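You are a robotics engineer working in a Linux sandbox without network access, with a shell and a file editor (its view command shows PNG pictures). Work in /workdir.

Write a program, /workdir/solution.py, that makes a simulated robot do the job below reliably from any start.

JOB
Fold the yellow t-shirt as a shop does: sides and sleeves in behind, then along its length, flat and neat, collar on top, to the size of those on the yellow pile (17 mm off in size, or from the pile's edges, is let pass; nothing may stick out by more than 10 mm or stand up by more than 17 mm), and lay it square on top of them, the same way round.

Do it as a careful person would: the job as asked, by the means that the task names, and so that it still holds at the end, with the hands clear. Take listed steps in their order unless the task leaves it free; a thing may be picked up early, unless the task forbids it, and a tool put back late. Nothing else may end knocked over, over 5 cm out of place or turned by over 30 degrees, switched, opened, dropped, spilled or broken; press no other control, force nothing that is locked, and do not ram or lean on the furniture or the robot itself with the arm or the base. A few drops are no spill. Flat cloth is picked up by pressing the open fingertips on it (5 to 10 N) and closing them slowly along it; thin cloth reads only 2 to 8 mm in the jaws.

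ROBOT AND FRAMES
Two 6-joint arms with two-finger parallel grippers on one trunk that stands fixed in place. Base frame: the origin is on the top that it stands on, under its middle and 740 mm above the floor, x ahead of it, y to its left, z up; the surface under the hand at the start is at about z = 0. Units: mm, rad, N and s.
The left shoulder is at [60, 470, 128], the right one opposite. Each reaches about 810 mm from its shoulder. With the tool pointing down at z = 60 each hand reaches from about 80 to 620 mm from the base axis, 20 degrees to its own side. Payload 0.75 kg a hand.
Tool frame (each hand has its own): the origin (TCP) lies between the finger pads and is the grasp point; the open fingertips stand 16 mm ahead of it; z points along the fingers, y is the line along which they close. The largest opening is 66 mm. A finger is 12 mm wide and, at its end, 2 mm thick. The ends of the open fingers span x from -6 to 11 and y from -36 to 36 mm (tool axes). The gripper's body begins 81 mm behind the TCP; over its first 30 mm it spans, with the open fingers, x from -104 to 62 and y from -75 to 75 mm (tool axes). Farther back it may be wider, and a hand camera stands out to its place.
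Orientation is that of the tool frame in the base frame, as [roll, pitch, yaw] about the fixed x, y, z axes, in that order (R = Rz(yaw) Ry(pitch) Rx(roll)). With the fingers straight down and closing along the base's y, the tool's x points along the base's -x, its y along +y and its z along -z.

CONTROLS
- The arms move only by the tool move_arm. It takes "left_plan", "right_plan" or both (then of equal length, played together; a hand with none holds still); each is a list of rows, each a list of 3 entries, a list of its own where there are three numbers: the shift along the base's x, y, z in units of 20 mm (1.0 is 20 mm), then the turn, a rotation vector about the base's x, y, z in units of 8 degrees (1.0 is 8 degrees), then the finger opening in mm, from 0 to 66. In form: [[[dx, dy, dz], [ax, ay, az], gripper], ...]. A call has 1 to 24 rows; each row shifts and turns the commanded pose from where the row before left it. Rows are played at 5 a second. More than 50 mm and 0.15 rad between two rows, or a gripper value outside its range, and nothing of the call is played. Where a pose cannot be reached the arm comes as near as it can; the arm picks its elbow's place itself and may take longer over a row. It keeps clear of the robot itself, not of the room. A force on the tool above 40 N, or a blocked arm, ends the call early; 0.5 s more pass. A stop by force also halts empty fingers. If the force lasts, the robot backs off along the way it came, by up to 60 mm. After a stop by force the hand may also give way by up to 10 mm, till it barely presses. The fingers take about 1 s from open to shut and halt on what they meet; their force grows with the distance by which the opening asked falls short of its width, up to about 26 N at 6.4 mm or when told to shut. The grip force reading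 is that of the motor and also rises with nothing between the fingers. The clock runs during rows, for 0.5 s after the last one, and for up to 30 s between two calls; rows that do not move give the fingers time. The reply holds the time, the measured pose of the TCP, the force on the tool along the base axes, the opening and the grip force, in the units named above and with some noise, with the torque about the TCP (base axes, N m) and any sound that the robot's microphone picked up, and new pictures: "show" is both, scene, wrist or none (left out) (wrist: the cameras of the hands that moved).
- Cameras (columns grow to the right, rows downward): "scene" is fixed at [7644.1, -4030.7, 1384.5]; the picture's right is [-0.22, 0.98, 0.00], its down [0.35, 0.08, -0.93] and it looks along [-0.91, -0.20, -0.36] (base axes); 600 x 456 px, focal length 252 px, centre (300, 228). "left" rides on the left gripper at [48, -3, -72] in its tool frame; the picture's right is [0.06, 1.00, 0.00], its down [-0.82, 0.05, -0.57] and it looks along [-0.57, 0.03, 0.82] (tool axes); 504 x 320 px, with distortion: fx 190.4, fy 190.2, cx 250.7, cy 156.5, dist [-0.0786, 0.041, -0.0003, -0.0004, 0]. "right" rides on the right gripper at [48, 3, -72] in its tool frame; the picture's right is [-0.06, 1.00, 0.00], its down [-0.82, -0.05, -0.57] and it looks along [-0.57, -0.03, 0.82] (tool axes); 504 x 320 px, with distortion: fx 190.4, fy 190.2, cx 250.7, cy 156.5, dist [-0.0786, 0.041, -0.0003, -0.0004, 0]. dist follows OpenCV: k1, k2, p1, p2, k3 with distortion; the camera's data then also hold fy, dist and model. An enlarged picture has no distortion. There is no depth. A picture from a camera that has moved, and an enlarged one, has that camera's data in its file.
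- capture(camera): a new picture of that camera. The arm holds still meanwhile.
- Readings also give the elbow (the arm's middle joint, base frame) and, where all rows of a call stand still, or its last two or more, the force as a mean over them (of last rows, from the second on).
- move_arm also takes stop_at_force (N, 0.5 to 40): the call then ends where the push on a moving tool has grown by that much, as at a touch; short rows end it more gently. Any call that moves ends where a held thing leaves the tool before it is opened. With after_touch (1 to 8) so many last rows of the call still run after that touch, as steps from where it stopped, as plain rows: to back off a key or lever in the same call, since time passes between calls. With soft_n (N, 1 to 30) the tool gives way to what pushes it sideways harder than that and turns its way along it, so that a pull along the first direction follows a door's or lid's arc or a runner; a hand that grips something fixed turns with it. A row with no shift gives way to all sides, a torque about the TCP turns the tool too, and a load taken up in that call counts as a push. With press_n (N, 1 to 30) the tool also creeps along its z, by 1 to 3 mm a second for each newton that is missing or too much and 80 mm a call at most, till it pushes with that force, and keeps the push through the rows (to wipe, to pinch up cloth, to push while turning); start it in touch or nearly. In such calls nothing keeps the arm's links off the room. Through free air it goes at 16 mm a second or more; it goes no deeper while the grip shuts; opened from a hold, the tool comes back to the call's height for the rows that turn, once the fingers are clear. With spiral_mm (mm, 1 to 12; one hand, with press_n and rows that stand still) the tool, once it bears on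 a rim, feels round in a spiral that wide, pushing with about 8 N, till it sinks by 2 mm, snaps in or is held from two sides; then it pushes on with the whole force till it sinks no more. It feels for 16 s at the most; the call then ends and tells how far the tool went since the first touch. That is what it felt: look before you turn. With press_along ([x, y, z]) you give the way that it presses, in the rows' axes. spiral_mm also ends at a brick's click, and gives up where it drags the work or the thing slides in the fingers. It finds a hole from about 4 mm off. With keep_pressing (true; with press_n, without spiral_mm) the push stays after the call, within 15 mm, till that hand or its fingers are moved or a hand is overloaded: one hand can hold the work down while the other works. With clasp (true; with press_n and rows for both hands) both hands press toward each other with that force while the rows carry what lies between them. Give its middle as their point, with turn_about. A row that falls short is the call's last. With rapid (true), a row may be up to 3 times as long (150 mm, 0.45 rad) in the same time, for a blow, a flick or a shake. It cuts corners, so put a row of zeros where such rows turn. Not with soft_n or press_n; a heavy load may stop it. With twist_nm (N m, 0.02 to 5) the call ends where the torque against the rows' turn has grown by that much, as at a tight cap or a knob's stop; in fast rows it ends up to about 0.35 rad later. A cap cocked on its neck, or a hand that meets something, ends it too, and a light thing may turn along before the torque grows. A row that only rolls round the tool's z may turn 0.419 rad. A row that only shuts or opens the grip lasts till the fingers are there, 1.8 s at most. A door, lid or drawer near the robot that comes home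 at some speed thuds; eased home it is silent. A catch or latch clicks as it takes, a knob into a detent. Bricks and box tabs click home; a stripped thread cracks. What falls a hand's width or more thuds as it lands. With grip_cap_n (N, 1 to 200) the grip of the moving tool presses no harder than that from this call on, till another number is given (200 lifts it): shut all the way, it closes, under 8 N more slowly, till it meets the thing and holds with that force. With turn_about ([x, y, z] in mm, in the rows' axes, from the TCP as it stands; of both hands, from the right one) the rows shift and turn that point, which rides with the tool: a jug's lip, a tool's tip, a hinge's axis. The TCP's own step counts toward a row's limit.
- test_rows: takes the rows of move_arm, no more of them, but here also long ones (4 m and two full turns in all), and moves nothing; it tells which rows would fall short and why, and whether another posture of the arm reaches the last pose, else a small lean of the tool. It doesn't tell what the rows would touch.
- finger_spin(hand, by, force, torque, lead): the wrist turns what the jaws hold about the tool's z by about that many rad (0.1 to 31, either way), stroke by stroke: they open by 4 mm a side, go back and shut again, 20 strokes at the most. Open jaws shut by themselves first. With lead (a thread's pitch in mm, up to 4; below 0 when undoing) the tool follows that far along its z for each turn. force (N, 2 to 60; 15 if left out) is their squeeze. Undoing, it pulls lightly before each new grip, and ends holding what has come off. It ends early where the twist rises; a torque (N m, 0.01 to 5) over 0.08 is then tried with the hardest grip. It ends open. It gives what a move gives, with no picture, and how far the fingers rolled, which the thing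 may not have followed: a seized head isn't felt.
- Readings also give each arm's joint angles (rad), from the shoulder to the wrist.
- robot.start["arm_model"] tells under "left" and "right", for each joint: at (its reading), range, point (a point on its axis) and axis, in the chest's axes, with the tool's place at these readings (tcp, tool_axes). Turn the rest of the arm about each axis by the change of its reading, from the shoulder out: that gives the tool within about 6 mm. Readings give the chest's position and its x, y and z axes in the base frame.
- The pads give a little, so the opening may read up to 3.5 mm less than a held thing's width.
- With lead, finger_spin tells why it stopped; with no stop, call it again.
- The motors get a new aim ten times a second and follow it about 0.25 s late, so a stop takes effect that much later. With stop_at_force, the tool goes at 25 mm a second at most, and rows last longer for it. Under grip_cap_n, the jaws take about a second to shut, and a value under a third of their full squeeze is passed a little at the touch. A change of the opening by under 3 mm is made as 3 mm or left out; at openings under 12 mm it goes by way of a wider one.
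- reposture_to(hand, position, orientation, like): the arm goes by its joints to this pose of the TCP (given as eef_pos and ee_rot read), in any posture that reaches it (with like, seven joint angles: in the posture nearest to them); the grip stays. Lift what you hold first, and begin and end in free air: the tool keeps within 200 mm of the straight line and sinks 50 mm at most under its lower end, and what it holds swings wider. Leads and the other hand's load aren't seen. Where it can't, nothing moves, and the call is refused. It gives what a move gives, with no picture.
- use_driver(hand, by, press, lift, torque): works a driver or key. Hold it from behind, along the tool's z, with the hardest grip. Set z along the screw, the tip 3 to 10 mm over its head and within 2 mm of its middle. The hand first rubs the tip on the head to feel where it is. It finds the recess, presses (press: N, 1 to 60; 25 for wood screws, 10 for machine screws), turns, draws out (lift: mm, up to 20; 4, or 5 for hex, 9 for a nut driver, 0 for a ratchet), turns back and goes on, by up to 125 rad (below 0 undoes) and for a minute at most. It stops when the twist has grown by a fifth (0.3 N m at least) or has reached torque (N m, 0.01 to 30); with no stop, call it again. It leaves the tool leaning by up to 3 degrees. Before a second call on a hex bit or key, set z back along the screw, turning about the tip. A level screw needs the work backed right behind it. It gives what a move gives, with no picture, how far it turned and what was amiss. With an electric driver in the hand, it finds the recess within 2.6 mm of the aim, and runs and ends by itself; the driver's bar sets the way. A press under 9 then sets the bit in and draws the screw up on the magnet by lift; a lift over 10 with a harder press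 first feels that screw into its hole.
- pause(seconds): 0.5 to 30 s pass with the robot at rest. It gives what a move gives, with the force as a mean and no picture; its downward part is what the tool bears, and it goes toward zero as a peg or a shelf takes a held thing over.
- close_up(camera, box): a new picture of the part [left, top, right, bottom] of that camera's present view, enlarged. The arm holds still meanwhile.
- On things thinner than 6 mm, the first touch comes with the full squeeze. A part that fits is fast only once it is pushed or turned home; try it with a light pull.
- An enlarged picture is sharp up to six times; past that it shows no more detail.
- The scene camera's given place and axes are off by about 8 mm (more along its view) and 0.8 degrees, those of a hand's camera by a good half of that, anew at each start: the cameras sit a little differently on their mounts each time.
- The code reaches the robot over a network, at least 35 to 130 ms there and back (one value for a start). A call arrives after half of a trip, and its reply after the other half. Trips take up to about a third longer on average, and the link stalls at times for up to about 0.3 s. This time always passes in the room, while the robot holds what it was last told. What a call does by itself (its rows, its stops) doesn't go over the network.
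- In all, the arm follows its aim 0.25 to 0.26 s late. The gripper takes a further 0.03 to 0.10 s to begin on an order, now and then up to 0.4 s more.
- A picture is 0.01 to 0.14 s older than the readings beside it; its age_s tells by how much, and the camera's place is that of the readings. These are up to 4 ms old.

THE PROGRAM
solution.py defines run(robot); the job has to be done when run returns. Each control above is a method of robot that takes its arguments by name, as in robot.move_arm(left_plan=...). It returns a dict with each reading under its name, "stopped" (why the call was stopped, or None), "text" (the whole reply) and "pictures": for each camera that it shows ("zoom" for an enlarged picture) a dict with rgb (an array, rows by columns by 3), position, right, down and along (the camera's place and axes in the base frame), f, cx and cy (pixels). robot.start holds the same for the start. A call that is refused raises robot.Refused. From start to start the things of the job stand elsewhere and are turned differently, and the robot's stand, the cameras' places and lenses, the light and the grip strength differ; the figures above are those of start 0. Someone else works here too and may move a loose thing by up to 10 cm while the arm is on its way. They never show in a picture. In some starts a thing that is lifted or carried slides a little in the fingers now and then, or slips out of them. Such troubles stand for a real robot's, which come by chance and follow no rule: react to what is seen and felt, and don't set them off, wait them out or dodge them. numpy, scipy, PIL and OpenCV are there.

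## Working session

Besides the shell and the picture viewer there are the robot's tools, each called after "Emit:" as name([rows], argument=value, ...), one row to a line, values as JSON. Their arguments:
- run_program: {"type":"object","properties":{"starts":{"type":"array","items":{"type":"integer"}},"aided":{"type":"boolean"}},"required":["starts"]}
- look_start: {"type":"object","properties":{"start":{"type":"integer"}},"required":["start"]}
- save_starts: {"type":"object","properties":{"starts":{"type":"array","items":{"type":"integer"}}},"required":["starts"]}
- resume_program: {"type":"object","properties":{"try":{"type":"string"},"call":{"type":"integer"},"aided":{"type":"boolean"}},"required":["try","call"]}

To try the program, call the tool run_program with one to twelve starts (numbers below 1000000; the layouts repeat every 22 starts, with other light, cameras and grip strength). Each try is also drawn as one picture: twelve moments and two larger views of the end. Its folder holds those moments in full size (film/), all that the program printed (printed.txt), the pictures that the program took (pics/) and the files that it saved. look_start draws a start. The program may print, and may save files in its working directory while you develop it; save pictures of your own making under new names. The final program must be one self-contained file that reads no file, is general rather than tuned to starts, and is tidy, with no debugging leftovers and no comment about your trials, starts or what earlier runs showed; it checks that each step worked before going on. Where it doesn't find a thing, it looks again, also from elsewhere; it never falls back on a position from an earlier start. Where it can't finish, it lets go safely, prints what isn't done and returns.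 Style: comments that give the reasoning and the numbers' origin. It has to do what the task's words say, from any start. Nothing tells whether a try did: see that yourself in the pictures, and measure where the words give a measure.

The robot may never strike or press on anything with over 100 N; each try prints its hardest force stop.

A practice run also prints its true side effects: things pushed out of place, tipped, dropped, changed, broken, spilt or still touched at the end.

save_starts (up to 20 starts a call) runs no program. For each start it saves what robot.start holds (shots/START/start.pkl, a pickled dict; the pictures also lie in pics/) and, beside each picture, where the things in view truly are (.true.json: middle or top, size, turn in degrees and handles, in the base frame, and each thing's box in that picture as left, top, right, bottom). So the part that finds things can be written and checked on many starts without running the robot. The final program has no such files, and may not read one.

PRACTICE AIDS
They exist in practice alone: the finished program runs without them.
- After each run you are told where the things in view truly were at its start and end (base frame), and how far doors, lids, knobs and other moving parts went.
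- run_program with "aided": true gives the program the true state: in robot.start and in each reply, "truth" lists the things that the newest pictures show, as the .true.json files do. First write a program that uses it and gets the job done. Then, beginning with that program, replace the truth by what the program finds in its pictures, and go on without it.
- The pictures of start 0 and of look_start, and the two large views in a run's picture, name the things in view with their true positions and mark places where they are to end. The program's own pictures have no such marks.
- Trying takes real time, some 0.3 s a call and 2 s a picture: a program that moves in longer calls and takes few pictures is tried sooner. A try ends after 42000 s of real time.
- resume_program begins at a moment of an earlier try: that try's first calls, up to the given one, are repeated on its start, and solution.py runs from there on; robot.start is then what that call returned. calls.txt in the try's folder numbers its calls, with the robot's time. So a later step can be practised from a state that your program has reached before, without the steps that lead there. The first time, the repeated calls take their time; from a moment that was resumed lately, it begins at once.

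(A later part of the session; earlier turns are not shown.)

```bash
cd /workdir/dev; wc -l p*.py x.py; cat build.sh; cat x.py; cat p0_dev.py
```

```text
    55 p0_dev.py
   631 p1_core.py
   183 p2_see.py
   124 p3_shape.py
   216 p4_table.py
   269 p5_hands.py
   274 p6_spread.py
   225 p7_fold.py
   217 p8_stack.py
    32 x.py
  2226 total
#!/bin/bash
cd /workdir/dev; cat p0_dev.py p[1-8]_*.py "$@" > ../solution.py; python3 -m py_compile ../solution.py; rm -rf ../__pycache__
PILES = [[167.0, -211.0, 31.0], [197.0, -209.0, -19.0], [255.0, -171.0, 8.0], [175.0, -168.0, -8.0], [222.0, -191.0, 23.0], [197.0, -212.0, -34.0], [203.0, -176.0, -13.0], [226.0, -151.0, -9.0], [239.0, -199.0, -36.0], [125.0, -231.0, -7.0], [201.0, -210.0, -6.0], [165.0, -272.0, -12.0], [84.0, -222.0, 8.0], [229.0, -265.0, -28.0], [127.0, -186.0, 18.0], [40.0, -208.0, 24.0], [253.0, -103.0, -13.0], [38.0, 229.0, -170.0], [251.0, -228.0, 29.0], [123.0, -232.0, 3.0], [252.0, -115.0, -33.0], [-15.0, -245.0, 14.0]]
def PICK(pile):
    n = int(np.argmin([np.linalg.norm(pile.origin - p[:2]) + 150 * abs(wrap(pile.angle - rad(p[2]))) for p in PILES]))
    V.update(VARIANTS.get(n, {})); NOTE("layout", n, "variant", V)
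def FAIL(what):
    if V.get("fail") == what: del V["fail"]; raise Trouble("as a test")
def LAID(table, views):
    A = table.arms; t = TRUTH(A); p = TRUTH(A, "folded yellow t-shirt"); p = p if p and p["centre"][2] > 45 else _KEEP.get("bare_T")
    k = sum(x.startswith("lie") and "_" not in x for x in _KEEP)
    for name in (f"lie{k}", "final"): KEEP(name, views); KEEP(name + "_T", t)
    KEEP("pile_T", p)
    if t and p:
        F = Frame(p["centre"][:2], rad(p["yaw"] + 90))
        NOTE("laid", "top", t["top_z"], "local", F.local(np.array(t["corners"])).round().tolist(), "own", F.local(np.array(t["own_corners"])).round().tolist(), "neck", F.local(np.array(t["neck"])).round())
def UPSET(table, shirt, yoke):
    how = V.pop("upset", None); arms = table.arms
    if not how: return shirt, yoke
    frame = table.work_place(); NOTE("TROUBLE upset", how)
    hold = holds(arms, shirt, frame, 1, 0)[0]
    if how == "rope": seize(arms, hold.points["right"], 0, frame.angle); trail(arms, frame)
    else: hold.end = -1; hold.within_reach(); hang_and_lay(table, frame, hold)
    if how == "reverse":
        shirt = table.find_shirt(frame.shirt_spots(), 5)
        for k in range(2):
            inner = shirt.plan.xy[shirt.depth > 17]; local = Frame((0, 0), frame.angle - math.pi / 2).local(inner)
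            hold = Hold(arms, frame, {h: inner[np.argmax(local @ (1, 0.8 * s))] for h, s in sides_of(frame).items()}, 1, frame.angle - math.pi / 2)
            if hold.within_reach(): hang_and_lay(table, frame, hold)
            if k == 0: shirt = table.find_shirt(frame.shirt_spots(), 5)
    NOTE("TROUBLE upset done")
    return spread(table, table.find_shirt(frame.shirt_spots(), 5))
VARIANTS = {n: dict(pull=(-10, 5, 18)[k % 3]) for k, n in enumerate((0, 5, 6, 7, 9, 13, 14, 18, 20, 12, 16, 17))}
VARIANTS[17]["limit"] = 400
import pickle, time
V = {}; _LOG = []; _T0 = time.time(); _OUT = []
def NOTE(*a):
    import numpy as np
    with np.printoptions(suppress=True, linewidth=200, precision=2):
        _OUT.append(" ".join(str(x) for x in a))
def TRACE(arms, control, arguments, reply):
    import numpy as np
    r = arms.reading
    _LOG.append((control, {k: v for k, v in arguments.items()}, {k: v for k, v in reply.items() if k != "pictures"}))
    if control in ("capture", "close_up"): return
    s = f"#{len(_LOG)} t={r['time_s']} wall={time.time()-_T0:.0f} " + ",".join(k for k in arguments if "plan" not in k)
    for h in ("left", "right"):
        if h + "_plan" in arguments:
            s += f" |{h[0]} n={len(arguments[h+'_plan'])} {arms.tip(h).round(1)} e={(arms.read_pose(h)[0]-forward(h,arms.goal[h])[0]).round(0)} w={r[h+'_width']} Fz={r[h+'_wrist_force'][2]}"
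    if reply.get("stopped"): s += " STOPPED " + str(reply["stopped"])[:70]
    s += "".join(" SHORT " + str(v) for k, v in reply.items() if "out of reach" in k)
    NOTE(s)
_KEEP = {}
def KEEP(name, x): _KEEP[name] = PACK(x)
def MORE(name, x): _KEEP.setdefault(name, []).append(PACK(x))
def SHOW(name, rgb):
    import cv2, numpy as np
    cv2.imwrite(f"v_{name}.jpg", np.ascontiguousarray(np.clip(rgb, 0, 255).astype(np.uint8)[..., ::-1]), [1, 93])
def PACK(x):
    if isinstance(x, (list, tuple)): return [PACK(y) for y in x]
    if isinstance(x, dict): return {k: PACK(v) for k, v in x.items()}
    if type(x).__name__ == "View": return {"__view__": {**x.__dict__, "unhidden": None, "layers": None, "rgb": cv2.imencode(".jpg", x.rgb[..., ::-1], [1, 97, cv2.IMWRITE_JPEG_SAMPLING_FACTOR, cv2.IMWRITE_JPEG_SAMPLING_FACTOR_444])[1]}}
    return x
def DUMP():
    open("log.txt", "w").write("\n".join(_OUT) + "\n")
    pickle.dump((_LOG, PACK(_KEEP)), open("log.pkl", "wb"))
def TRUTH(arms, name="yellow t-shirt"):
    for c, a, r in _LOG[::-1]:
        t = [x for x in r.get("truth") or [] if x["name"] == name]
        if t: return max(t, key=lambda x: x["centre"][2])
def CHECK(arms, paths):
    import numpy as np
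    n = len(next(iter(paths.values())))
    J = [{h: paths[h][i] if h in paths else arms.joints(h) for h in HANDS} for i in range(n)]
    g = min(arm_gap(j) for j in J); p = min(pole_gap(h, j[h]) for j in J for h in paths); t = max(arms.intrusion(h, j[h]) for j in J for h in paths)
    m = min(min((j[h] - Q_MIN).min(), (Q_MAX - j[h]).min()) for j in J for h in paths)
    if g < 15 or p < 8 or t > 5 or m < -.03: NOTE(f"TIGHT arms {g:.0f} pole {p:.0f} intrusion {t:.0f} joints {m:.2f}", *[f"{i}/{n}{h[0]}{fingertips(h, j[h]).round()}p{pole_gap(h, j[h]):.0f}i{arms.intrusion(h, j[h]):.0f}" for i, j in enumerate(J) for h in paths if pole_gap(h, j[h]) < 8 or arms.intrusion(h, j[h]) > 15][:8])
def PEEK(arms, hands, what):
    if V.get("peek"): [MORE("peek", [what, len(_LOG), arms.view(h, (126, 90, 378, 250))]) for h in hands]
def FAKE(table, frame, what):
    if type(table.arms.robot).__name__ == "Fake": table.arms.robot.show(frame, what)
_STAGE = ["start"]
def STAGE(name):
    _STAGE[0] = name; NOTE("=====", name, "call", len(_LOG))
    if max(l[2].get("time_s", 0) for l in _LOG) > V.get("limit", 650): raise RuntimeError("limit")
def SEEN(arms, views, shape, z):
    t = TRUTH(arms)
    MORE("seen", dict(stage=_STAGE[0], call=len(_LOG), views=list(views), z=z, T=t, outline=shape.outline[::3]))
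    NOTE("seen", len(_KEEP["seen"]) - 1, _STAGE[0], "area", round(shape.area), "centre", shape.centre, *(["open", t["lies_open"], "top", t["top_z"], t["own_corners"], t["neck"]] if t else []))
```

```bash
cd /workdir/dev; cat p1_core.py
```

```text
import contextlib
import itertools
import math
import re

import cv2
import numpy as np
from scipy import ndimage, optimize
from scipy.spatial.transform import Rotation

# ---------------------------------------------------------------------------
# Kinematics.  Lengths and joint ranges are those of robot.start["arm_model"]:
# an upper arm of 300 mm with a 60 mm crank, a forearm of 300 mm and 200 mm
# from the spherical wrist to the TCP.
# ---------------------------------------------------------------------------
HANDS = ("left", "right")
SHOULDER = {"left": np.array([60., 470., 128.]), "right": np.array([60., -470., 128.])}
UPPER, CRANK, FORE, HAND = 300., 60., 300., 200.
# The joint ranges less a margin.  The elbow is also kept from stretching out, the wrist from its straight,
# singular place, and the upper arm from leaning back so far that it sweeps lower than 280 mm where no camera looks.
Q_MIN = np.array([-2.98, -0.88, 0.50, -2.9, 0.22, -2.95])
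Q_MAX = np.array([2.98, 1.16, 3.00, 2.9, 2.12, 2.95])
WRIST_REACH = 590.   # from the shoulder, with the elbow still bent by 25 degrees
STIFFNESS = np.array([450e3] * 3 + [100e3] * 3)     # N mm for each rad
TIP = 16.        # the fingertips stand this far ahead of the TCP
OPEN = 66.
CAMERA = np.array([48., 0., -72.])    # where it rides on the hand, in the tool's axes
# The outline of the gripper's body where it begins, in the tool's axes.
SHELL = np.array([(x, y, -81.) for x in (-104, -20, 62) for y in (-75, 0, 75)])
# The robot's pole as balls (x, y, z, radius), as the hand cameras show it: a foot, and a tube that leans back by 20 degrees.
POLE = np.array([(0, 0, 20, 56), (0, 0, 70, 50)] + [(26 - 0.364 * z, 0, z, 23) for z in range(120, 860, 20)])
FOOT = 130.      # test_rows shows that the robot keeps each hand this far from the middle of its arm's foot
DRAWN_IN = np.array([-0.55, 1.45, 0., 2.0, 0.])    # all joints but the waist: hand near, high and pointing down
UP = np.array([0., 0., 1.])
rad = math.radians


class Trouble(Exception):
    """A step could not be done; the message tells which."""


def rot_y(a):
    c, s = math.cos(a), math.sin(a)
    return np.array([[c, 0, s], [0, 1, 0], [-s, 0, c]])


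def rot_z(a):
    c, s = math.cos(a), math.sin(a)
    return np.array([[c, -s, 0], [s, c, 0], [0, 0, 1]])


def rot(vector):
    return cv2.Rodrigues(np.asarray(vector, float))[0]


def rot_vector(matrix):
    return Rotation.from_matrix(matrix).as_rotvec()


def unit(v):
    v = np.asarray(v, float)
    return v / (np.linalg.norm(v) + 1e-12)


def wrap(a):
    return (a + math.pi) % (2 * math.pi) - math.pi


def heading(v):
    return math.atan2(v[1], v[0])


def towards(a):
    return np.array([math.cos(a), math.sin(a)])


def at(xy, z):
    return np.array([xy[0], xy[1], z], float)


def bearing(hand, p):
    """The direction from a hand's shoulder to a point."""
    return heading(np.asarray(p)[:2] - SHOULDER[hand][:2])


def tool(yaw, lean=(0., 0.)):
    """Fingers down and closing across `yaw`; then their tips are swung the way of `lean`, by its length."""
    return rot([lean[1], -lean[0], 0.]) @ rot_z(yaw) @ np.diag([-1., 1., -1.])


def make_spot(xy, z, yaw, lean=(0., 0.)):
    """A spot is a place for the fingertips together with the tool's yaw and lean."""
    return np.array([xy[0], xy[1], z, yaw, lean[0], lean[1]], float)


def shifted(spot, xy=(0., 0.), z=0.):
    return spot + [xy[0], xy[1], z, 0, 0, 0]


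def forward(hand, q):
    """TCP, tool axes, elbow and wrist at the six joint angles q."""
    r = rot_z(q[0]) @ rot_y(q[1])
    elbow = SHOULDER[hand] + r @ [CRANK, 0, UPPER]
    r = r @ rot_y(q[2])
    wrist = elbow + FORE * r[:, 2]
    r = r @ rot_z(q[3]) @ rot_y(q[4]) @ rot_z(q[5])
    return wrist + HAND * r[:, 2], r, elbow, wrist


def inverse(hand, p, r):
    """The elbow-up joint angles for a pose; out of reach, the elbow comes out straight."""
    w = np.asarray(p, float) - HAND * r[:, 2] - SHOULDER[hand]
    upper, crank = math.hypot(UPPER, CRANK), math.atan2(CRANK, UPPER)
    c = min(1., max(-1., (w @ w - upper ** 2 - FORE ** 2) / (2 * upper * FORE)))
    bend = math.acos(c)
    q0 = heading(w)
    q1 = math.atan2(math.hypot(w[0], w[1]), w[2]) - math.atan2(FORE * math.sin(bend), upper + FORE * c) - crank
    m = (rot_z(q0) @ rot_y(q1 + bend + crank)).T @ r
    return np.array([q0, q1, bend + crank, math.atan2(m[1, 2], m[0, 2]),
                     math.acos(min(1., max(-1., m[2, 2]))), math.atan2(m[2, 1], -m[2, 0])])


def overrun(q):
    """How far joint angles lie outside their ranges, in all."""
    return np.abs(q - np.clip(q, Q_MIN, Q_MAX)).sum()


def reachable(hand, p, r):
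    return overrun(inverse(hand, p, r)) == 0


def posture(hand, spot):
    """Joint angles for a spot.  Where the reach asks for it, the fingers lean from the shoulder, or towards it."""
    tip, lean, away = spot[:3], spot[4:], towards(bearing(hand, spot))
    for _ in range(25):
        r = tool(spot[3], lean)
        q = inverse(hand, tip - TIP * r[:, 2], r)
        stretch = np.linalg.norm(tip - (HAND + TIP) * r[:, 2] - SHOULDER[hand])
        lack = max((stretch - WRIST_REACH) / (HAND + TIP), q[4] - Q_MAX[4] + 0.01, min(0., q[1] - Q_MIN[1] - 0.01))
        if abs(lack) < 0.002 or abs(lean @ away) > rad(100):
            break
        lean = lean + 1.2 * lack * away
    return q


def angle_between(r0, r1):
    return math.acos(max(-1., min(1., (np.trace(r1 @ r0.T) - 1) / 2)))


def lag(q):
    """How far each joint trails its command, and how far it sags under it.

    Measured on slow moves: the friction band is some tenths of a degree, and at the shoulder
    both it and the sag grow with the arm's overhang.
    """
    upper, fore = math.sin(q[1] + math.atan2(CRANK, UPPER)), math.sin(q[1] + q[2])
    load = upper + 0.6 * fore + 0.13 * math.sin(q[1] + q[2] + q[4])
    return (np.radians([0.2, 0.45 + 0.5 * abs(load), 0.52, 0.2, 0.27, 0.2]),
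            np.radians([0, 1.1 * load - 0.64, 0.33, 0, 0, 0]))


def fingertips(hand, q):
    p, r = forward(hand, q)[:2]
    return p + TIP * r[:, 2]


def give(hand, q):
    """How the fingertips yield to a push, as a matrix in mm for each newton, from the joints' measured stiffness."""
    tip = fingertips(hand, q)
    levers = np.array([fingertips(hand, q + step) - tip for step in np.eye(6) / 1000]) * 1000
    return levers.T / STIFFNESS @ levers


def body(hand, q):
    """The arm as balls (x, y, z, radius): the forearm with its motor, and the gripper's wide body."""
    p, r, elbow, wrist = forward(hand, q)
    balls = [(*centre, size) for centre, size in zip(np.linspace(elbow, wrist, 5), (42, 42, 42, 51, 42))]
    return np.array(balls + [(*(p + r @ c), size) for c, size in (
        ((0, 0, -150), 55), ((0, 40, -100), 45), ((0, -40, -100), 45), ((-70, 0, -105), 42),
        ((45, 0, -85), 28), ((0, 0, -50), 38), ((0, 0, -5), 25))])


def pole_gap(hand, q, side=0):
    """Room between an arm and the pole, or its own foot; given a side (the sign of x), it may pass only there."""
    balls = body(hand, q)
    apart = balls[:, None, :3] - POLE[:, :3]
    apart[..., 0] *= apart[..., 0] * side >= 0
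    return min((np.linalg.norm(apart, axis=2) - balls[:, 3:] - POLE[:, 3]).min(),
               (np.linalg.norm(balls[:, :3] - at(SHOULDER[hand], 0), axis=1) - balls[:, 3]).min() - FOOT)


def arm_gap(joints):
    """Room between the two arms."""
    a, b = (body(hand, joints[hand]) for hand in HANDS)
    return (np.linalg.norm(a[:, None, :3] - b[:, :3], axis=2) - a[:, 3:] - b[:, 3]).min()


def other(hand):
    return HANDS[hand == "left"]


def nearer(point):
    return HANDS[int(point[1] < 0)]


# ---------------------------------------------------------------------------
# The two arms.  Poses given to and got from this class are true ones: the
# joint offsets found by calibrate() are taken into account both ways.
# ---------------------------------------------------------------------------
class Arms:
    def __init__(self, robot):
        self.robot = robot
        self.reading = robot.start
        self.offset = {h: np.zeros(6) for h in HANDS}     # true minus read joint angles
        self.mount = {h: np.zeros(6) for h in HANDS}      # the camera's turn and shift on its mount
        self.aim = {h: self.read_pose(h) for h in HANDS}  # the commanded pose, as it is read
        self.goal = {h: self.read_joints(h) for h in HANDS}   # where the joints are meant to be, as read
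        self.way = {h: np.zeros(6) for h in HANDS}        # the side of its friction band that each joint is on
        self.grip = {h: OPEN for h in HANDS}
        self.skyline = lambda points: np.zeros(len(points))   # heights to keep above, once the table is known
        self.side = 0                                     # the side of the pole on which the work lies
        self.floor = {h: 1. for h in HANDS}               # the height at which each hand has felt the table
        self.spot = {}                                    # the last spot that each hand was sent to
        self.gain = {h: np.ones(3, np.float32) for h in HANDS}    # takes out each camera's colour cast

    def read_pose(self, hand):
        return (np.array(self.reading[hand + "_eef_pos"], float),
                Rotation.from_euler("xyz", self.reading[hand + "_ee_rot"]).as_matrix())

    def read_joints(self, hand):
        """Joint angles from the tool's pose, which is read finer than they are."""
        q = inverse(hand, *self.read_pose(hand))
        if q[2] < Q_MIN[2] - 0.1:     # near the stretch the pose tells little about the elbow
            q = np.delete(self.reading[hand + "_joint angles"], 2)
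            q = q * ([-1, 1, 1, -1, 1, -1] if hand == "left" else 1)
        return q

    def joints(self, hand):
        return self.goal[hand] + self.offset[hand]

    def tip(self, hand):
        """Where the fingertips are measured to be."""
        return fingertips(hand, self.read_joints(hand) + self.offset[hand]) - self.floor[hand] * UP

    def width(self, hand):
        return self.reading[hand + "_width"]

    def call(self, control, **arguments):
        reply = getattr(self.robot, control)(**arguments)
        if "left_eef_pos" in reply:
            self.reading = reply
        TRACE(self, control, arguments, reply)  # DEV
        return reply

    def rows(self, hand, path, openings):
        """The rows for true joint angles, each led by the friction that the joints will meet."""
        here, rows = self.read_joints(hand), []
        for q, opening in zip(path, openings):
            q = self.goal[hand] = q - self.offset[hand]
            moving = np.abs(q - here) > rad(0.12)
            self.way[hand] = np.where(moving, np.sign(q - here), self.way[hand])
            here = np.where(moving, q, here)
            band, sag = lag(q)
            (p0, r0), (p, r) = self.aim[hand], forward(hand, q + self.way[hand] * band - sag)[:2]
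            if opening > 0 and opening != self.grip[hand] and np.linalg.norm(p - p0) < 1.2:
                # A row that only moves the fingers would wait for them, for seconds if they are hindered.
                p = p0 + [0, 0, 1.2 if p0[2] < p[2] else -1.2]
            rows.append([((p - p0) / 20).round(5).tolist(), (rot_vector(r @ r0.T) / rad(8)).round(5).tolist(),
                         float(opening)])
            self.aim[hand], self.grip[hand] = (p, r), float(opening)
        return rows

    def play(self, paths, grips=None, learn=0., again=3, **options):
        """Runs lists of true joint angles, one a row.  Returns False if the arms were stopped short.

        What is left of the error afterwards is put down, by the share `learn`, to the command being
        elsewhere than thought; so `learn` must be 0 where the hand is meant to press on something.
        """
        count = max(len(p) for p in paths.values())
        grips = {h: np.broadcast_to((grips or {}).get(h, self.grip[h]), count) for h in paths}
        rows, parts = {}, np.ones(count)
        for hand, path in paths.items():
            q = np.array([self.joints(hand), *path])
            rows[hand] = self.rows(hand, path, grips[hand])
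            # A row is cut up if it is too long, or if it raises a stretched arm so fast that this reads as a push.
            parts = np.max([parts, -np.diff(q[:, 1]) / np.where(q[:-1, 2] < 1, 0.12, 0.5),
                            [max(np.linalg.norm(r[0]) / 7.2, np.linalg.norm(r[1]) / 3.1) for r in rows[hand]]], axis=0)
        rows = {h: [[[x / n for x in shift], [x / n for x in turn], opening]
                    for (shift, turn, opening), n in zip(plan, map(math.ceil, parts)) for _ in range(n)]
                for h, plan in rows.items()}
        for first in range(0, int(np.ceil(parts).sum()), 24):
            plans = {h: plan[first:first + 24] for h, plan in rows.items()}
            rapid = any(np.linalg.norm(row[0]) > 2.48 or np.linalg.norm(row[1]) > 1.06   # a plain row's limits
                        for plan in plans.values() for row in plan)
            reply = self.call("move_arm", **{h + "_plan": plans[h] for h in plans}, **options,
                              **({"rapid": True} if rapid else {}))
            why = reply["stopped"] or "".join(reply[key] for key in reply if "out of reach" in key)
            if why:
                for hand in paths:
                    self.aim[hand], self.goal[hand] = self.read_pose(hand), self.read_joints(hand)
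                # High in the air it is the joints' friction that has read as a push; one layer may slip from the
                # jaws while the others stay; and a row that falls short can be left out.  None is a reason to give up.
                harmless = ("force" in why and all(self.intrusion(h, self.joints(h), 100) == 0 for h in paths)
                            or "left the tool" in why and holding(self, paths) or not reply["stopped"])
                row = re.search(r"row (\d+)", why)
                if not (harmless and again and row):
                    return False
                done = np.searchsorted(np.cumsum(np.ceil(parts)), first + int(row[1]) + (not reply["stopped"]))
                return done == count or self.play({h: p[done:] for h, p in paths.items()},
                                                  {h: g[done:] for h, g in grips.items()}, learn, again - 1, **options)
        for hand in paths:
            (p, r), (p1, r1) = forward(hand, self.goal[hand])[:2], self.read_pose(hand)
            self.aim[hand] = (self.aim[hand][0] + learn * np.clip(p1 - p, -15, 15),
                              rot(learn * rot_vector(r1 @ r.T)) @ self.aim[hand][1])
        return True

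    def clear(self, goals, starts=None):
        """Whether a swing to these joint angles keeps off the pole, the other arm and what lies on the table."""
        starts = starts or {h: self.joints(h) for h in HANDS}
        ends = {**starts, **goals}
        # The way may be as tight as its ends are, but no tighter.
        floor = {h: min(forward(h, starts[h])[0][2], forward(h, ends[h])[0][2], 190) - 12 for h in goals}
< truncated lines 323-369 >
...goals] for _ in range(150)))
        for route in routes:
            stands = list(itertools.accumulate(route, lambda a, b: {**a, **b}, initial=here))
            if all(self.clear(leg, stand) for leg, stand in zip(route, stands)):
                for leg in route[:-1]:
                    self.swing(leg)
                return self.swing(goals, **options)
        NOTE("NO CLEAR ROUTE", here, goals)  # DEV
        raise Trouble("the arms have no clear way")

    def view(self, hand, box=None):
        if box is None:
            return View(self, hand, self.call("capture", camera=hand)["pictures"][hand])
        return View(self, hand, self.call("close_up", camera=hand, box=[int(b) for b in box])["pictures"]["zoom"])


class Move:
    """Straight ways for the fingertips of one or both hands, strung together and then played at once."""

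    def __init__(self, arms, hands):
        self.arms = arms
        self.paths, self.grips = {h: [] for h in hands}, {h: [] for h in hands}

    def to(self, spots=None, step=36., grip=None, rows=1):
        """Adds rows of at most `step` mm, over which the opening changes evenly to `grip`."""
        starts, ends = {h: self.arms.spot[h] for h in self.paths}, {}
        for hand, start in starts.items():
            end = ends[hand] = np.array((spots or {}).get(hand, start))
            end[3] = start[3] + wrap(end[3] - start[3])
            turn = angle_between(*(forward(hand, posture(hand, s))[1] for s in (start, end)))
            rows = max(rows, math.ceil(np.linalg.norm(end[:3] - start[:3]) / step), math.ceil(turn / step * 300))
        for hand, start in starts.items():
            opening = (self.grips[hand] or [self.arms.grip[hand]])[-1]
            self.paths[hand] += [posture(hand, shifted(s, z=self.arms.floor[hand]))
                                 for s in np.linspace(start, ends[hand], rows + 1)[1:]]
            wanted = grip[hand] if isinstance(grip, dict) else opening if grip is None else grip
            self.grips[hand] += list(np.linspace(opening, wanted, rows + 1)[1:])
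            self.arms.spot[hand] = ends[hand]
        return self

    def play(self, **options):
        arms = self.arms
        CHECK(arms, self.paths)  # DEV
        if arms.play(self.paths, self.grips, **options):
            return True
        for hand in self.paths:
            # Stopped on the way: go on from where the hand is.
            r = forward(hand, arms.joints(hand))[1]
            lean = unit(r[:2, 2]) * math.acos(max(-1., min(1., -r[2, 2])))
            tip = arms.tip(hand)
            arms.spot[hand] = make_spot(tip, tip[2], heading((tool(0, lean).T @ r)[:2, 0] * [1, -1]), lean)
        return False


class View:
    """A hand camera's picture, with the joint angles that it was taken at."""

    def __init__(self, arms, hand, picture):
        self.hand, self.rgb = hand, np.asarray(picture["rgb"])
        self.offset, self.mount = arms.offset[hand], arms.mount[hand]    # shared: calibrate() fills them in
        self.joints = arms.read_joints(hand)
        self.fellow = arms.joints(other(hand))
        self.gain, self.unhidden, self.layers = arms.gain[hand], None, None
        self.k = np.array([[picture["f"], 0, picture["cx"] - .5],
                           [0, picture.get("fy", picture["f"]), picture["cy"] - .5], [0, 0, 1]])
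        self.dist = np.array(picture.get("dist", np.zeros(5)), float)
        p, r = arms.read_pose(hand)
        axes = Rotation.from_matrix(np.array([picture[a] for a in ("right", "down", "along")]).T).as_matrix()
        self.seat = r.T @ (np.array(picture["position"]) - p), r.T @ axes

    def camera(self, errors=None):
        """The camera's true place and axes."""
        offset, mount = (self.offset, self.mount) if errors is None else (errors[:6], errors[6:])
        p, r = forward(self.hand, self.joints + offset)[:2]
        return p + r @ (self.seat[0] + 1000 * mount[3:]), r @ rot(mount[:3]) @ self.seat[1]

    def rays(self, pixels):
        """Unit rays in the camera's axes."""
        n = cv2.undistortPointsIter(np.asarray(pixels, float).reshape(-1, 1, 2), self.k, self.dist,
                                    None, None, (3, 20, 1e-6))[:, 0]
        n = np.c_[n, np.ones(len(n))]
        return n / np.linalg.norm(n, axis=1, keepdims=True)

    def project(self, points):
        """Pixels of points in the base frame; those behind the camera land outside the picture."""
        c, r = self.camera()
        v = (np.asarray(points, np.float32) - c.astype(np.float32)) @ r.astype(np.float32)
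        n = v[..., :2] / np.maximum(v[..., 2:], 1e-3)
        r2 = np.minimum((n * n).sum(-1, keepdims=True), 9)
        n = n * (1 + self.dist[0] * r2 + self.dist[1] * r2 * r2)
        return np.clip(n * np.diag(self.k)[:2] + self.k[:2, 2], -99, 999).astype(np.float32)

    def free(self):
        """The pixels that the hand's own open fingers don't hide."""
        columns, rows = np.meshgrid(np.arange(0, self.rgb.shape[1], 4) + 1.5, np.arange(0, self.rgb.shape[0], 4) + 1.5)
        d = self.rays(np.c_[columns.ravel(), rows.ravel()]) @ (rot(self.mount[:3]) @ self.seat[1]).T
        eye = self.seat[0] + 1000 * self.mount[3:]
        # Each finger is a wedge: where a ray crosses the planes |y| = const of the finger,
        # it must pass ahead of the tip or beside the finger's flank, which widens backwards.
        hidden = np.zeros(len(d), bool)
        for y in (28, 33, 38, 46, 56, 68):
            t = (np.sign(d[:, 1]) * y - eye[1]) / np.where(np.abs(d[:, 1]) < 1e-6, 1e-6, d[:, 1])
            x, z = eye[0] + t * d[:, 0], eye[2] + t * d[:, 2]
            back = TIP - z
            hidden |= (back > max(-8, 2.2 * (y - 42))) & (x < 14 + 0.16 * back)
        hidden = cv2.resize(hidden.reshape(rows.shape).astype(np.uint8), None, fx=4, fy=4, interpolation=cv2.INTER_NEAREST)
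        return hidden[:self.rgb.shape[0], :self.rgb.shape[1]] == 0

    def blot(self, mask, points):
        """Clears the part of a mask that a convex body covers."""
        c, r = self.camera()
        v = (points - c) @ r
        ahead = v[:, 2] > 0.35 * np.linalg.norm(v, axis=1)
        if ahead.sum() > 2:
            v = v[ahead, :2] / v[ahead, 2:]
            r2 = (v * v).sum(1, keepdims=True)
            pixels = v * (1 + self.dist[0] * r2 + self.dist[1] * r2 * r2) * np.diag(self.k)[:2] + self.k[:2, 2]
            cv2.fillConvexPoly(mask, cv2.convexHull(pixels.round().astype(np.int32)), 0)

    def usable(self, bodies=()):
        """A weight for each pixel: 0 where the robot or one of the convex bodies is in the way, 1 well clear."""
        if self.unhidden is None:
            self.unhidden = self.free().astype(np.uint8)
            ball = np.array([unit(d) for d in itertools.product((-1, 0, 1), repeat=3)])
            for *centre, radius in [*body(other(self.hand), self.fellow), *POLE]:
                self.blot(self.unhidden, centre + ball * (radius + 12))
        mask = self.unhidden.copy()
        for points in bodies:
            self.blot(mask, points)
        mask = cv2.copyMakeBorder(mask, 1, 1, 1, 1, cv2.BORDER_CONSTANT)
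        return np.minimum(cv2.distanceTransform(mask, cv2.DIST_L2, 3)[1:-1, 1:-1] / 12, 1)


# ---------------------------------------------------------------------------
# Calibration.  The readings come from the motors, and each joint truly stands
# up to a few degrees from its reading.  These offsets and the cameras' seats
# are found by a bundle adjustment over pictures of the room.
# ---------------------------------------------------------------------------
def find_tracks(views):
    """Lists of (view, unit ray) for room features that several views show."""
    sift = cv2.SIFT_create(nfeatures=1500, contrastThreshold=0.01)
    rays, codes = [], []
    for view in views:
        grey = cv2.resize(cv2.cvtColor(view.rgb, cv2.COLOR_RGB2GRAY), None, fx=2, fy=2, interpolation=cv2.INTER_CUBIC)
        points, code = sift.detectAndCompute(grey, cv2.resize(view.free().astype(np.uint8), None, fx=2, fy=2))
        if len(points) < 2:
            points, code = [cv2.KeyPoint(0, 0, 1)] * 2, np.ones((2, 128), np.float32)
        # Back to the small picture's pixels; SIFT's own doubling adds a quarter of a large one.
        rays.append(view.rays(np.array([p.pt for p in points]) / 2 - 0.375))
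        codes.append(np.sqrt(code / (code.sum(1, keepdims=True) + 1e-6)))
    cameras = [view.camera() for view in views]
    parent = {}

    def root(key):
        while parent.setdefault(key, key) != key:
            key = parent[key]
        return key

    for i, (ci, ri) in enumerate(cameras):
        for j, (cj, rj) in enumerate(cameras[:i]):
            # The uncalibrated poses are good to some 8 degrees, which already rules out most pairings.
            gap = np.abs((rays[i] @ ri.T) @ np.cross(unit(ci - cj), rays[j] @ rj.T).T)
            cost = np.where(gap < 0.15, 2 - 2 * codes[i] @ codes[j].T, 2)
            best = cost.argmin(1)
            two = np.partition(cost, 1, axis=1)
            a = np.flatnonzero((two[:, 0] < 0.6 * two[:, 1]) & (two[:, 0] < 0.3))
            if len(a) < 12:
                continue
            b = best[a]
            _, good = cv2.findEssentialMat(rays[i][a, :2] / rays[i][a, 2:], rays[j][b, :2] / rays[j][b, 2:],
                                           np.eye(3), cv2.RANSAC, 0.99, 0.004)
            if good is not None and good.sum() >= 10:
                for x, y in zip(a[good[:, 0] > 0], b[good[:, 0] > 0]):
                    parent[root((i, x))] = root((j, y))
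    groups = {}
    for key in list(parent):
        groups.setdefault(root(key), []).append(key)
    return [[(i, rays[i][x]) for i, x in group] for group in groups.values()
            if len({i for i, _ in group}) == len(group) >= 3]


def calibrate(arms, views):
    """Sets the arms' offsets.  Returns how many sightings agree with them, for each hand."""
    tracks = find_tracks(views)
    if len(tracks) < 30:
        return dict.fromkeys(HANDS, 0)
    seen_by = np.array([i for t in tracks for i, _ in t])
    seen = np.array([ray for t in tracks for _, ray in t])
    point = np.repeat(np.arange(len(tracks)), [len(t) for t in tracks])
    side = np.array([HANDS.index(v.hand) for v in views])[seen_by]
    # A point is a direction from its first view and an inverse distance, so far walls do no harm.
    first = [views[t[0][0]].camera() for t in tracks]
    anchor = np.array([c for c, _ in first])
    ahead = np.array([r @ t[0][1] for (_, r), t in zip(first, tracks)])
    across = np.cross(ahead, [.3, .2, .9])
    across /= np.linalg.norm(across, axis=1, keepdims=True)
    third = np.cross(ahead, across)

    def place(errors):
        cameras = [v.camera(errors[HANDS.index(v.hand)]) for v in views]
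        return np.array([c for c, _ in cameras])[seen_by], np.array([r for _, r in cameras])[seen_by]

    def misses(cameras, points):
        d = (ahead + points[:, :1] * across + points[:, 1:2] * third)[point]
        d = np.einsum("nji,nj->ni", cameras[1], d + points[point, 2:] * (anchor[point] - cameras[0]) / 1000)
        return (d / np.linalg.norm(d, axis=1, keepdims=True) - seen) * views[0].k[0, 0]

    # Expected sizes (rad, m): joints near the hand are off the most; the mount by 0.5 degrees and 4 mm.
    spread = np.r_[np.radians([1.2, .4, .4, 2.5, 2.5, 2.5]), [rad(.4)] * 3, [.004] * 3]
    prior = np.tile((0.5 / spread) ** 2, 2)
    errors, points = np.zeros((2, 12)), np.tile([0, 0, .7], (len(tracks), 1))
    for sweep in range(26):
        cameras = place(errors)
        miss = misses(cameras, points)
        size = np.linalg.norm(miss, axis=1)
        weight = 1 / (1 + (size / max(.4, 20 * .75 ** sweep)) ** 2)
        by_arm = np.zeros((len(miss), 3, 24))
        for k, e in enumerate(np.eye(12) * 1e-6):
            by_arm[np.arange(len(miss)), :, 12 * side + k] = (misses(place(errors + e), points) - miss) / 1e-6
        by_point = np.stack([(misses(cameras, points + e) - miss) / 1e-6 for e in np.eye(3) * 1e-6], 2)
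        weighed = (by_point * weight[:, None, None]).transpose(0, 2, 1)
        starts = np.flatnonzero(np.diff(point, prepend=-1))
        own = np.linalg.inv(np.add.reduceat(weighed @ by_point, starts) + .3 * np.eye(3))
        mixed = np.add.reduceat(weighed @ by_arm, starts)
        pull = np.add.reduceat(weighed @ miss[:, :, None], starts)
        flat = by_arm.reshape(-1, 24)
        flat_weighed = flat * np.repeat(weight, 3)[:, None]
        normal = flat_weighed.T @ flat - mixed.reshape(-1, 24).T @ (own @ mixed).reshape(-1, 24) + np.diag(prior)
        slope = flat_weighed.T @ miss.ravel() - mixed.reshape(-1, 24).T @ (own @ pull).ravel() + prior * errors.ravel()
        change = -np.linalg.solve(normal, slope) * (sweep > 1)
        errors += change.reshape(2, 12)
        points -= (own @ (pull + mixed @ change[:, None]))[:, :, 0]
        points[:, 2] = np.clip(points[:, 2], .02, 15)
    for k, hand in enumerate(HANDS):
        arms.offset[hand][:], arms.mount[hand][:] = errors[k, :6], errors[k, 6:]
    NOTE("cal", np.degrees(errors[:, :9]).round(2), (errors[:, 9:] * 1000).round(1), "sd", np.degrees(.3 * np.sqrt(np.diag(np.linalg.inv(normal)))).reshape(2, 12)[:, :6].round(2), "n", len(size), np.median(size))  # DEV
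    return {hand: int(((size < 1) & (side == k)).sum()) for k, hand in enumerate(HANDS)}


# The survey, for the left hand (the right one's is its mirror image): TCP, heading and lean of the
# fingers, and the turn about them, in degrees.  In the first five the hand is near the middle, so both
# cameras get to see the same things from the same place, which ties the two waists together.
SURVEY = [((330, 60, 330), 0, 50, 0), ((340, 10, 300), -25, 35, 20), ((360, 40, 260), 25, 35, -15),
          ((320, 60, 250), 0, 15, 0), ((400, 60, 360), 0, 70, 0), ((370, 200, 340), -10, 55, 35),
          ((360, 340, 330), -20, 62, -30), ((300, 380, 400), -50, 45, 0), ((230, 330, 260), -70, 48, -35),
          ((250, 320, 230), -45, 25, 45), ((340, 330, 230), -5, 45, 0), ((350, 190, 300), -30, 45, -25)]


def survey(arms):
    """Takes both hands through the survey, half a round apart, and calibrates the arms.  Returns the pictures."""
    views = []
    for mirror in (1, -1):      # a second round, if one is needed, has the hands turned the other way
        for k in range(len(SURVEY)):
            goals = {}
            for hand, sign, shift in (("left", 1, 6), ("right", -1, 11)):
                p, yaw, lean, spin = SURVEY[(k + shift) % len(SURVEY)]
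                r = tool(sign * rad(yaw), rad(lean) * towards(sign * rad(yaw))) @ rot_z(mirror * sign * rad(spin))
                goals[hand] = inverse(hand, np.multiply(p, [1, sign, 1]), r)
            arms.swing(goals, rest=2)
            views += [arms.view(hand) for hand in HANDS]
        if min(calibrate(arms, views).values()) > 100:
            return views
    raise Trouble("the cameras show too little to calibrate the arms by")
```

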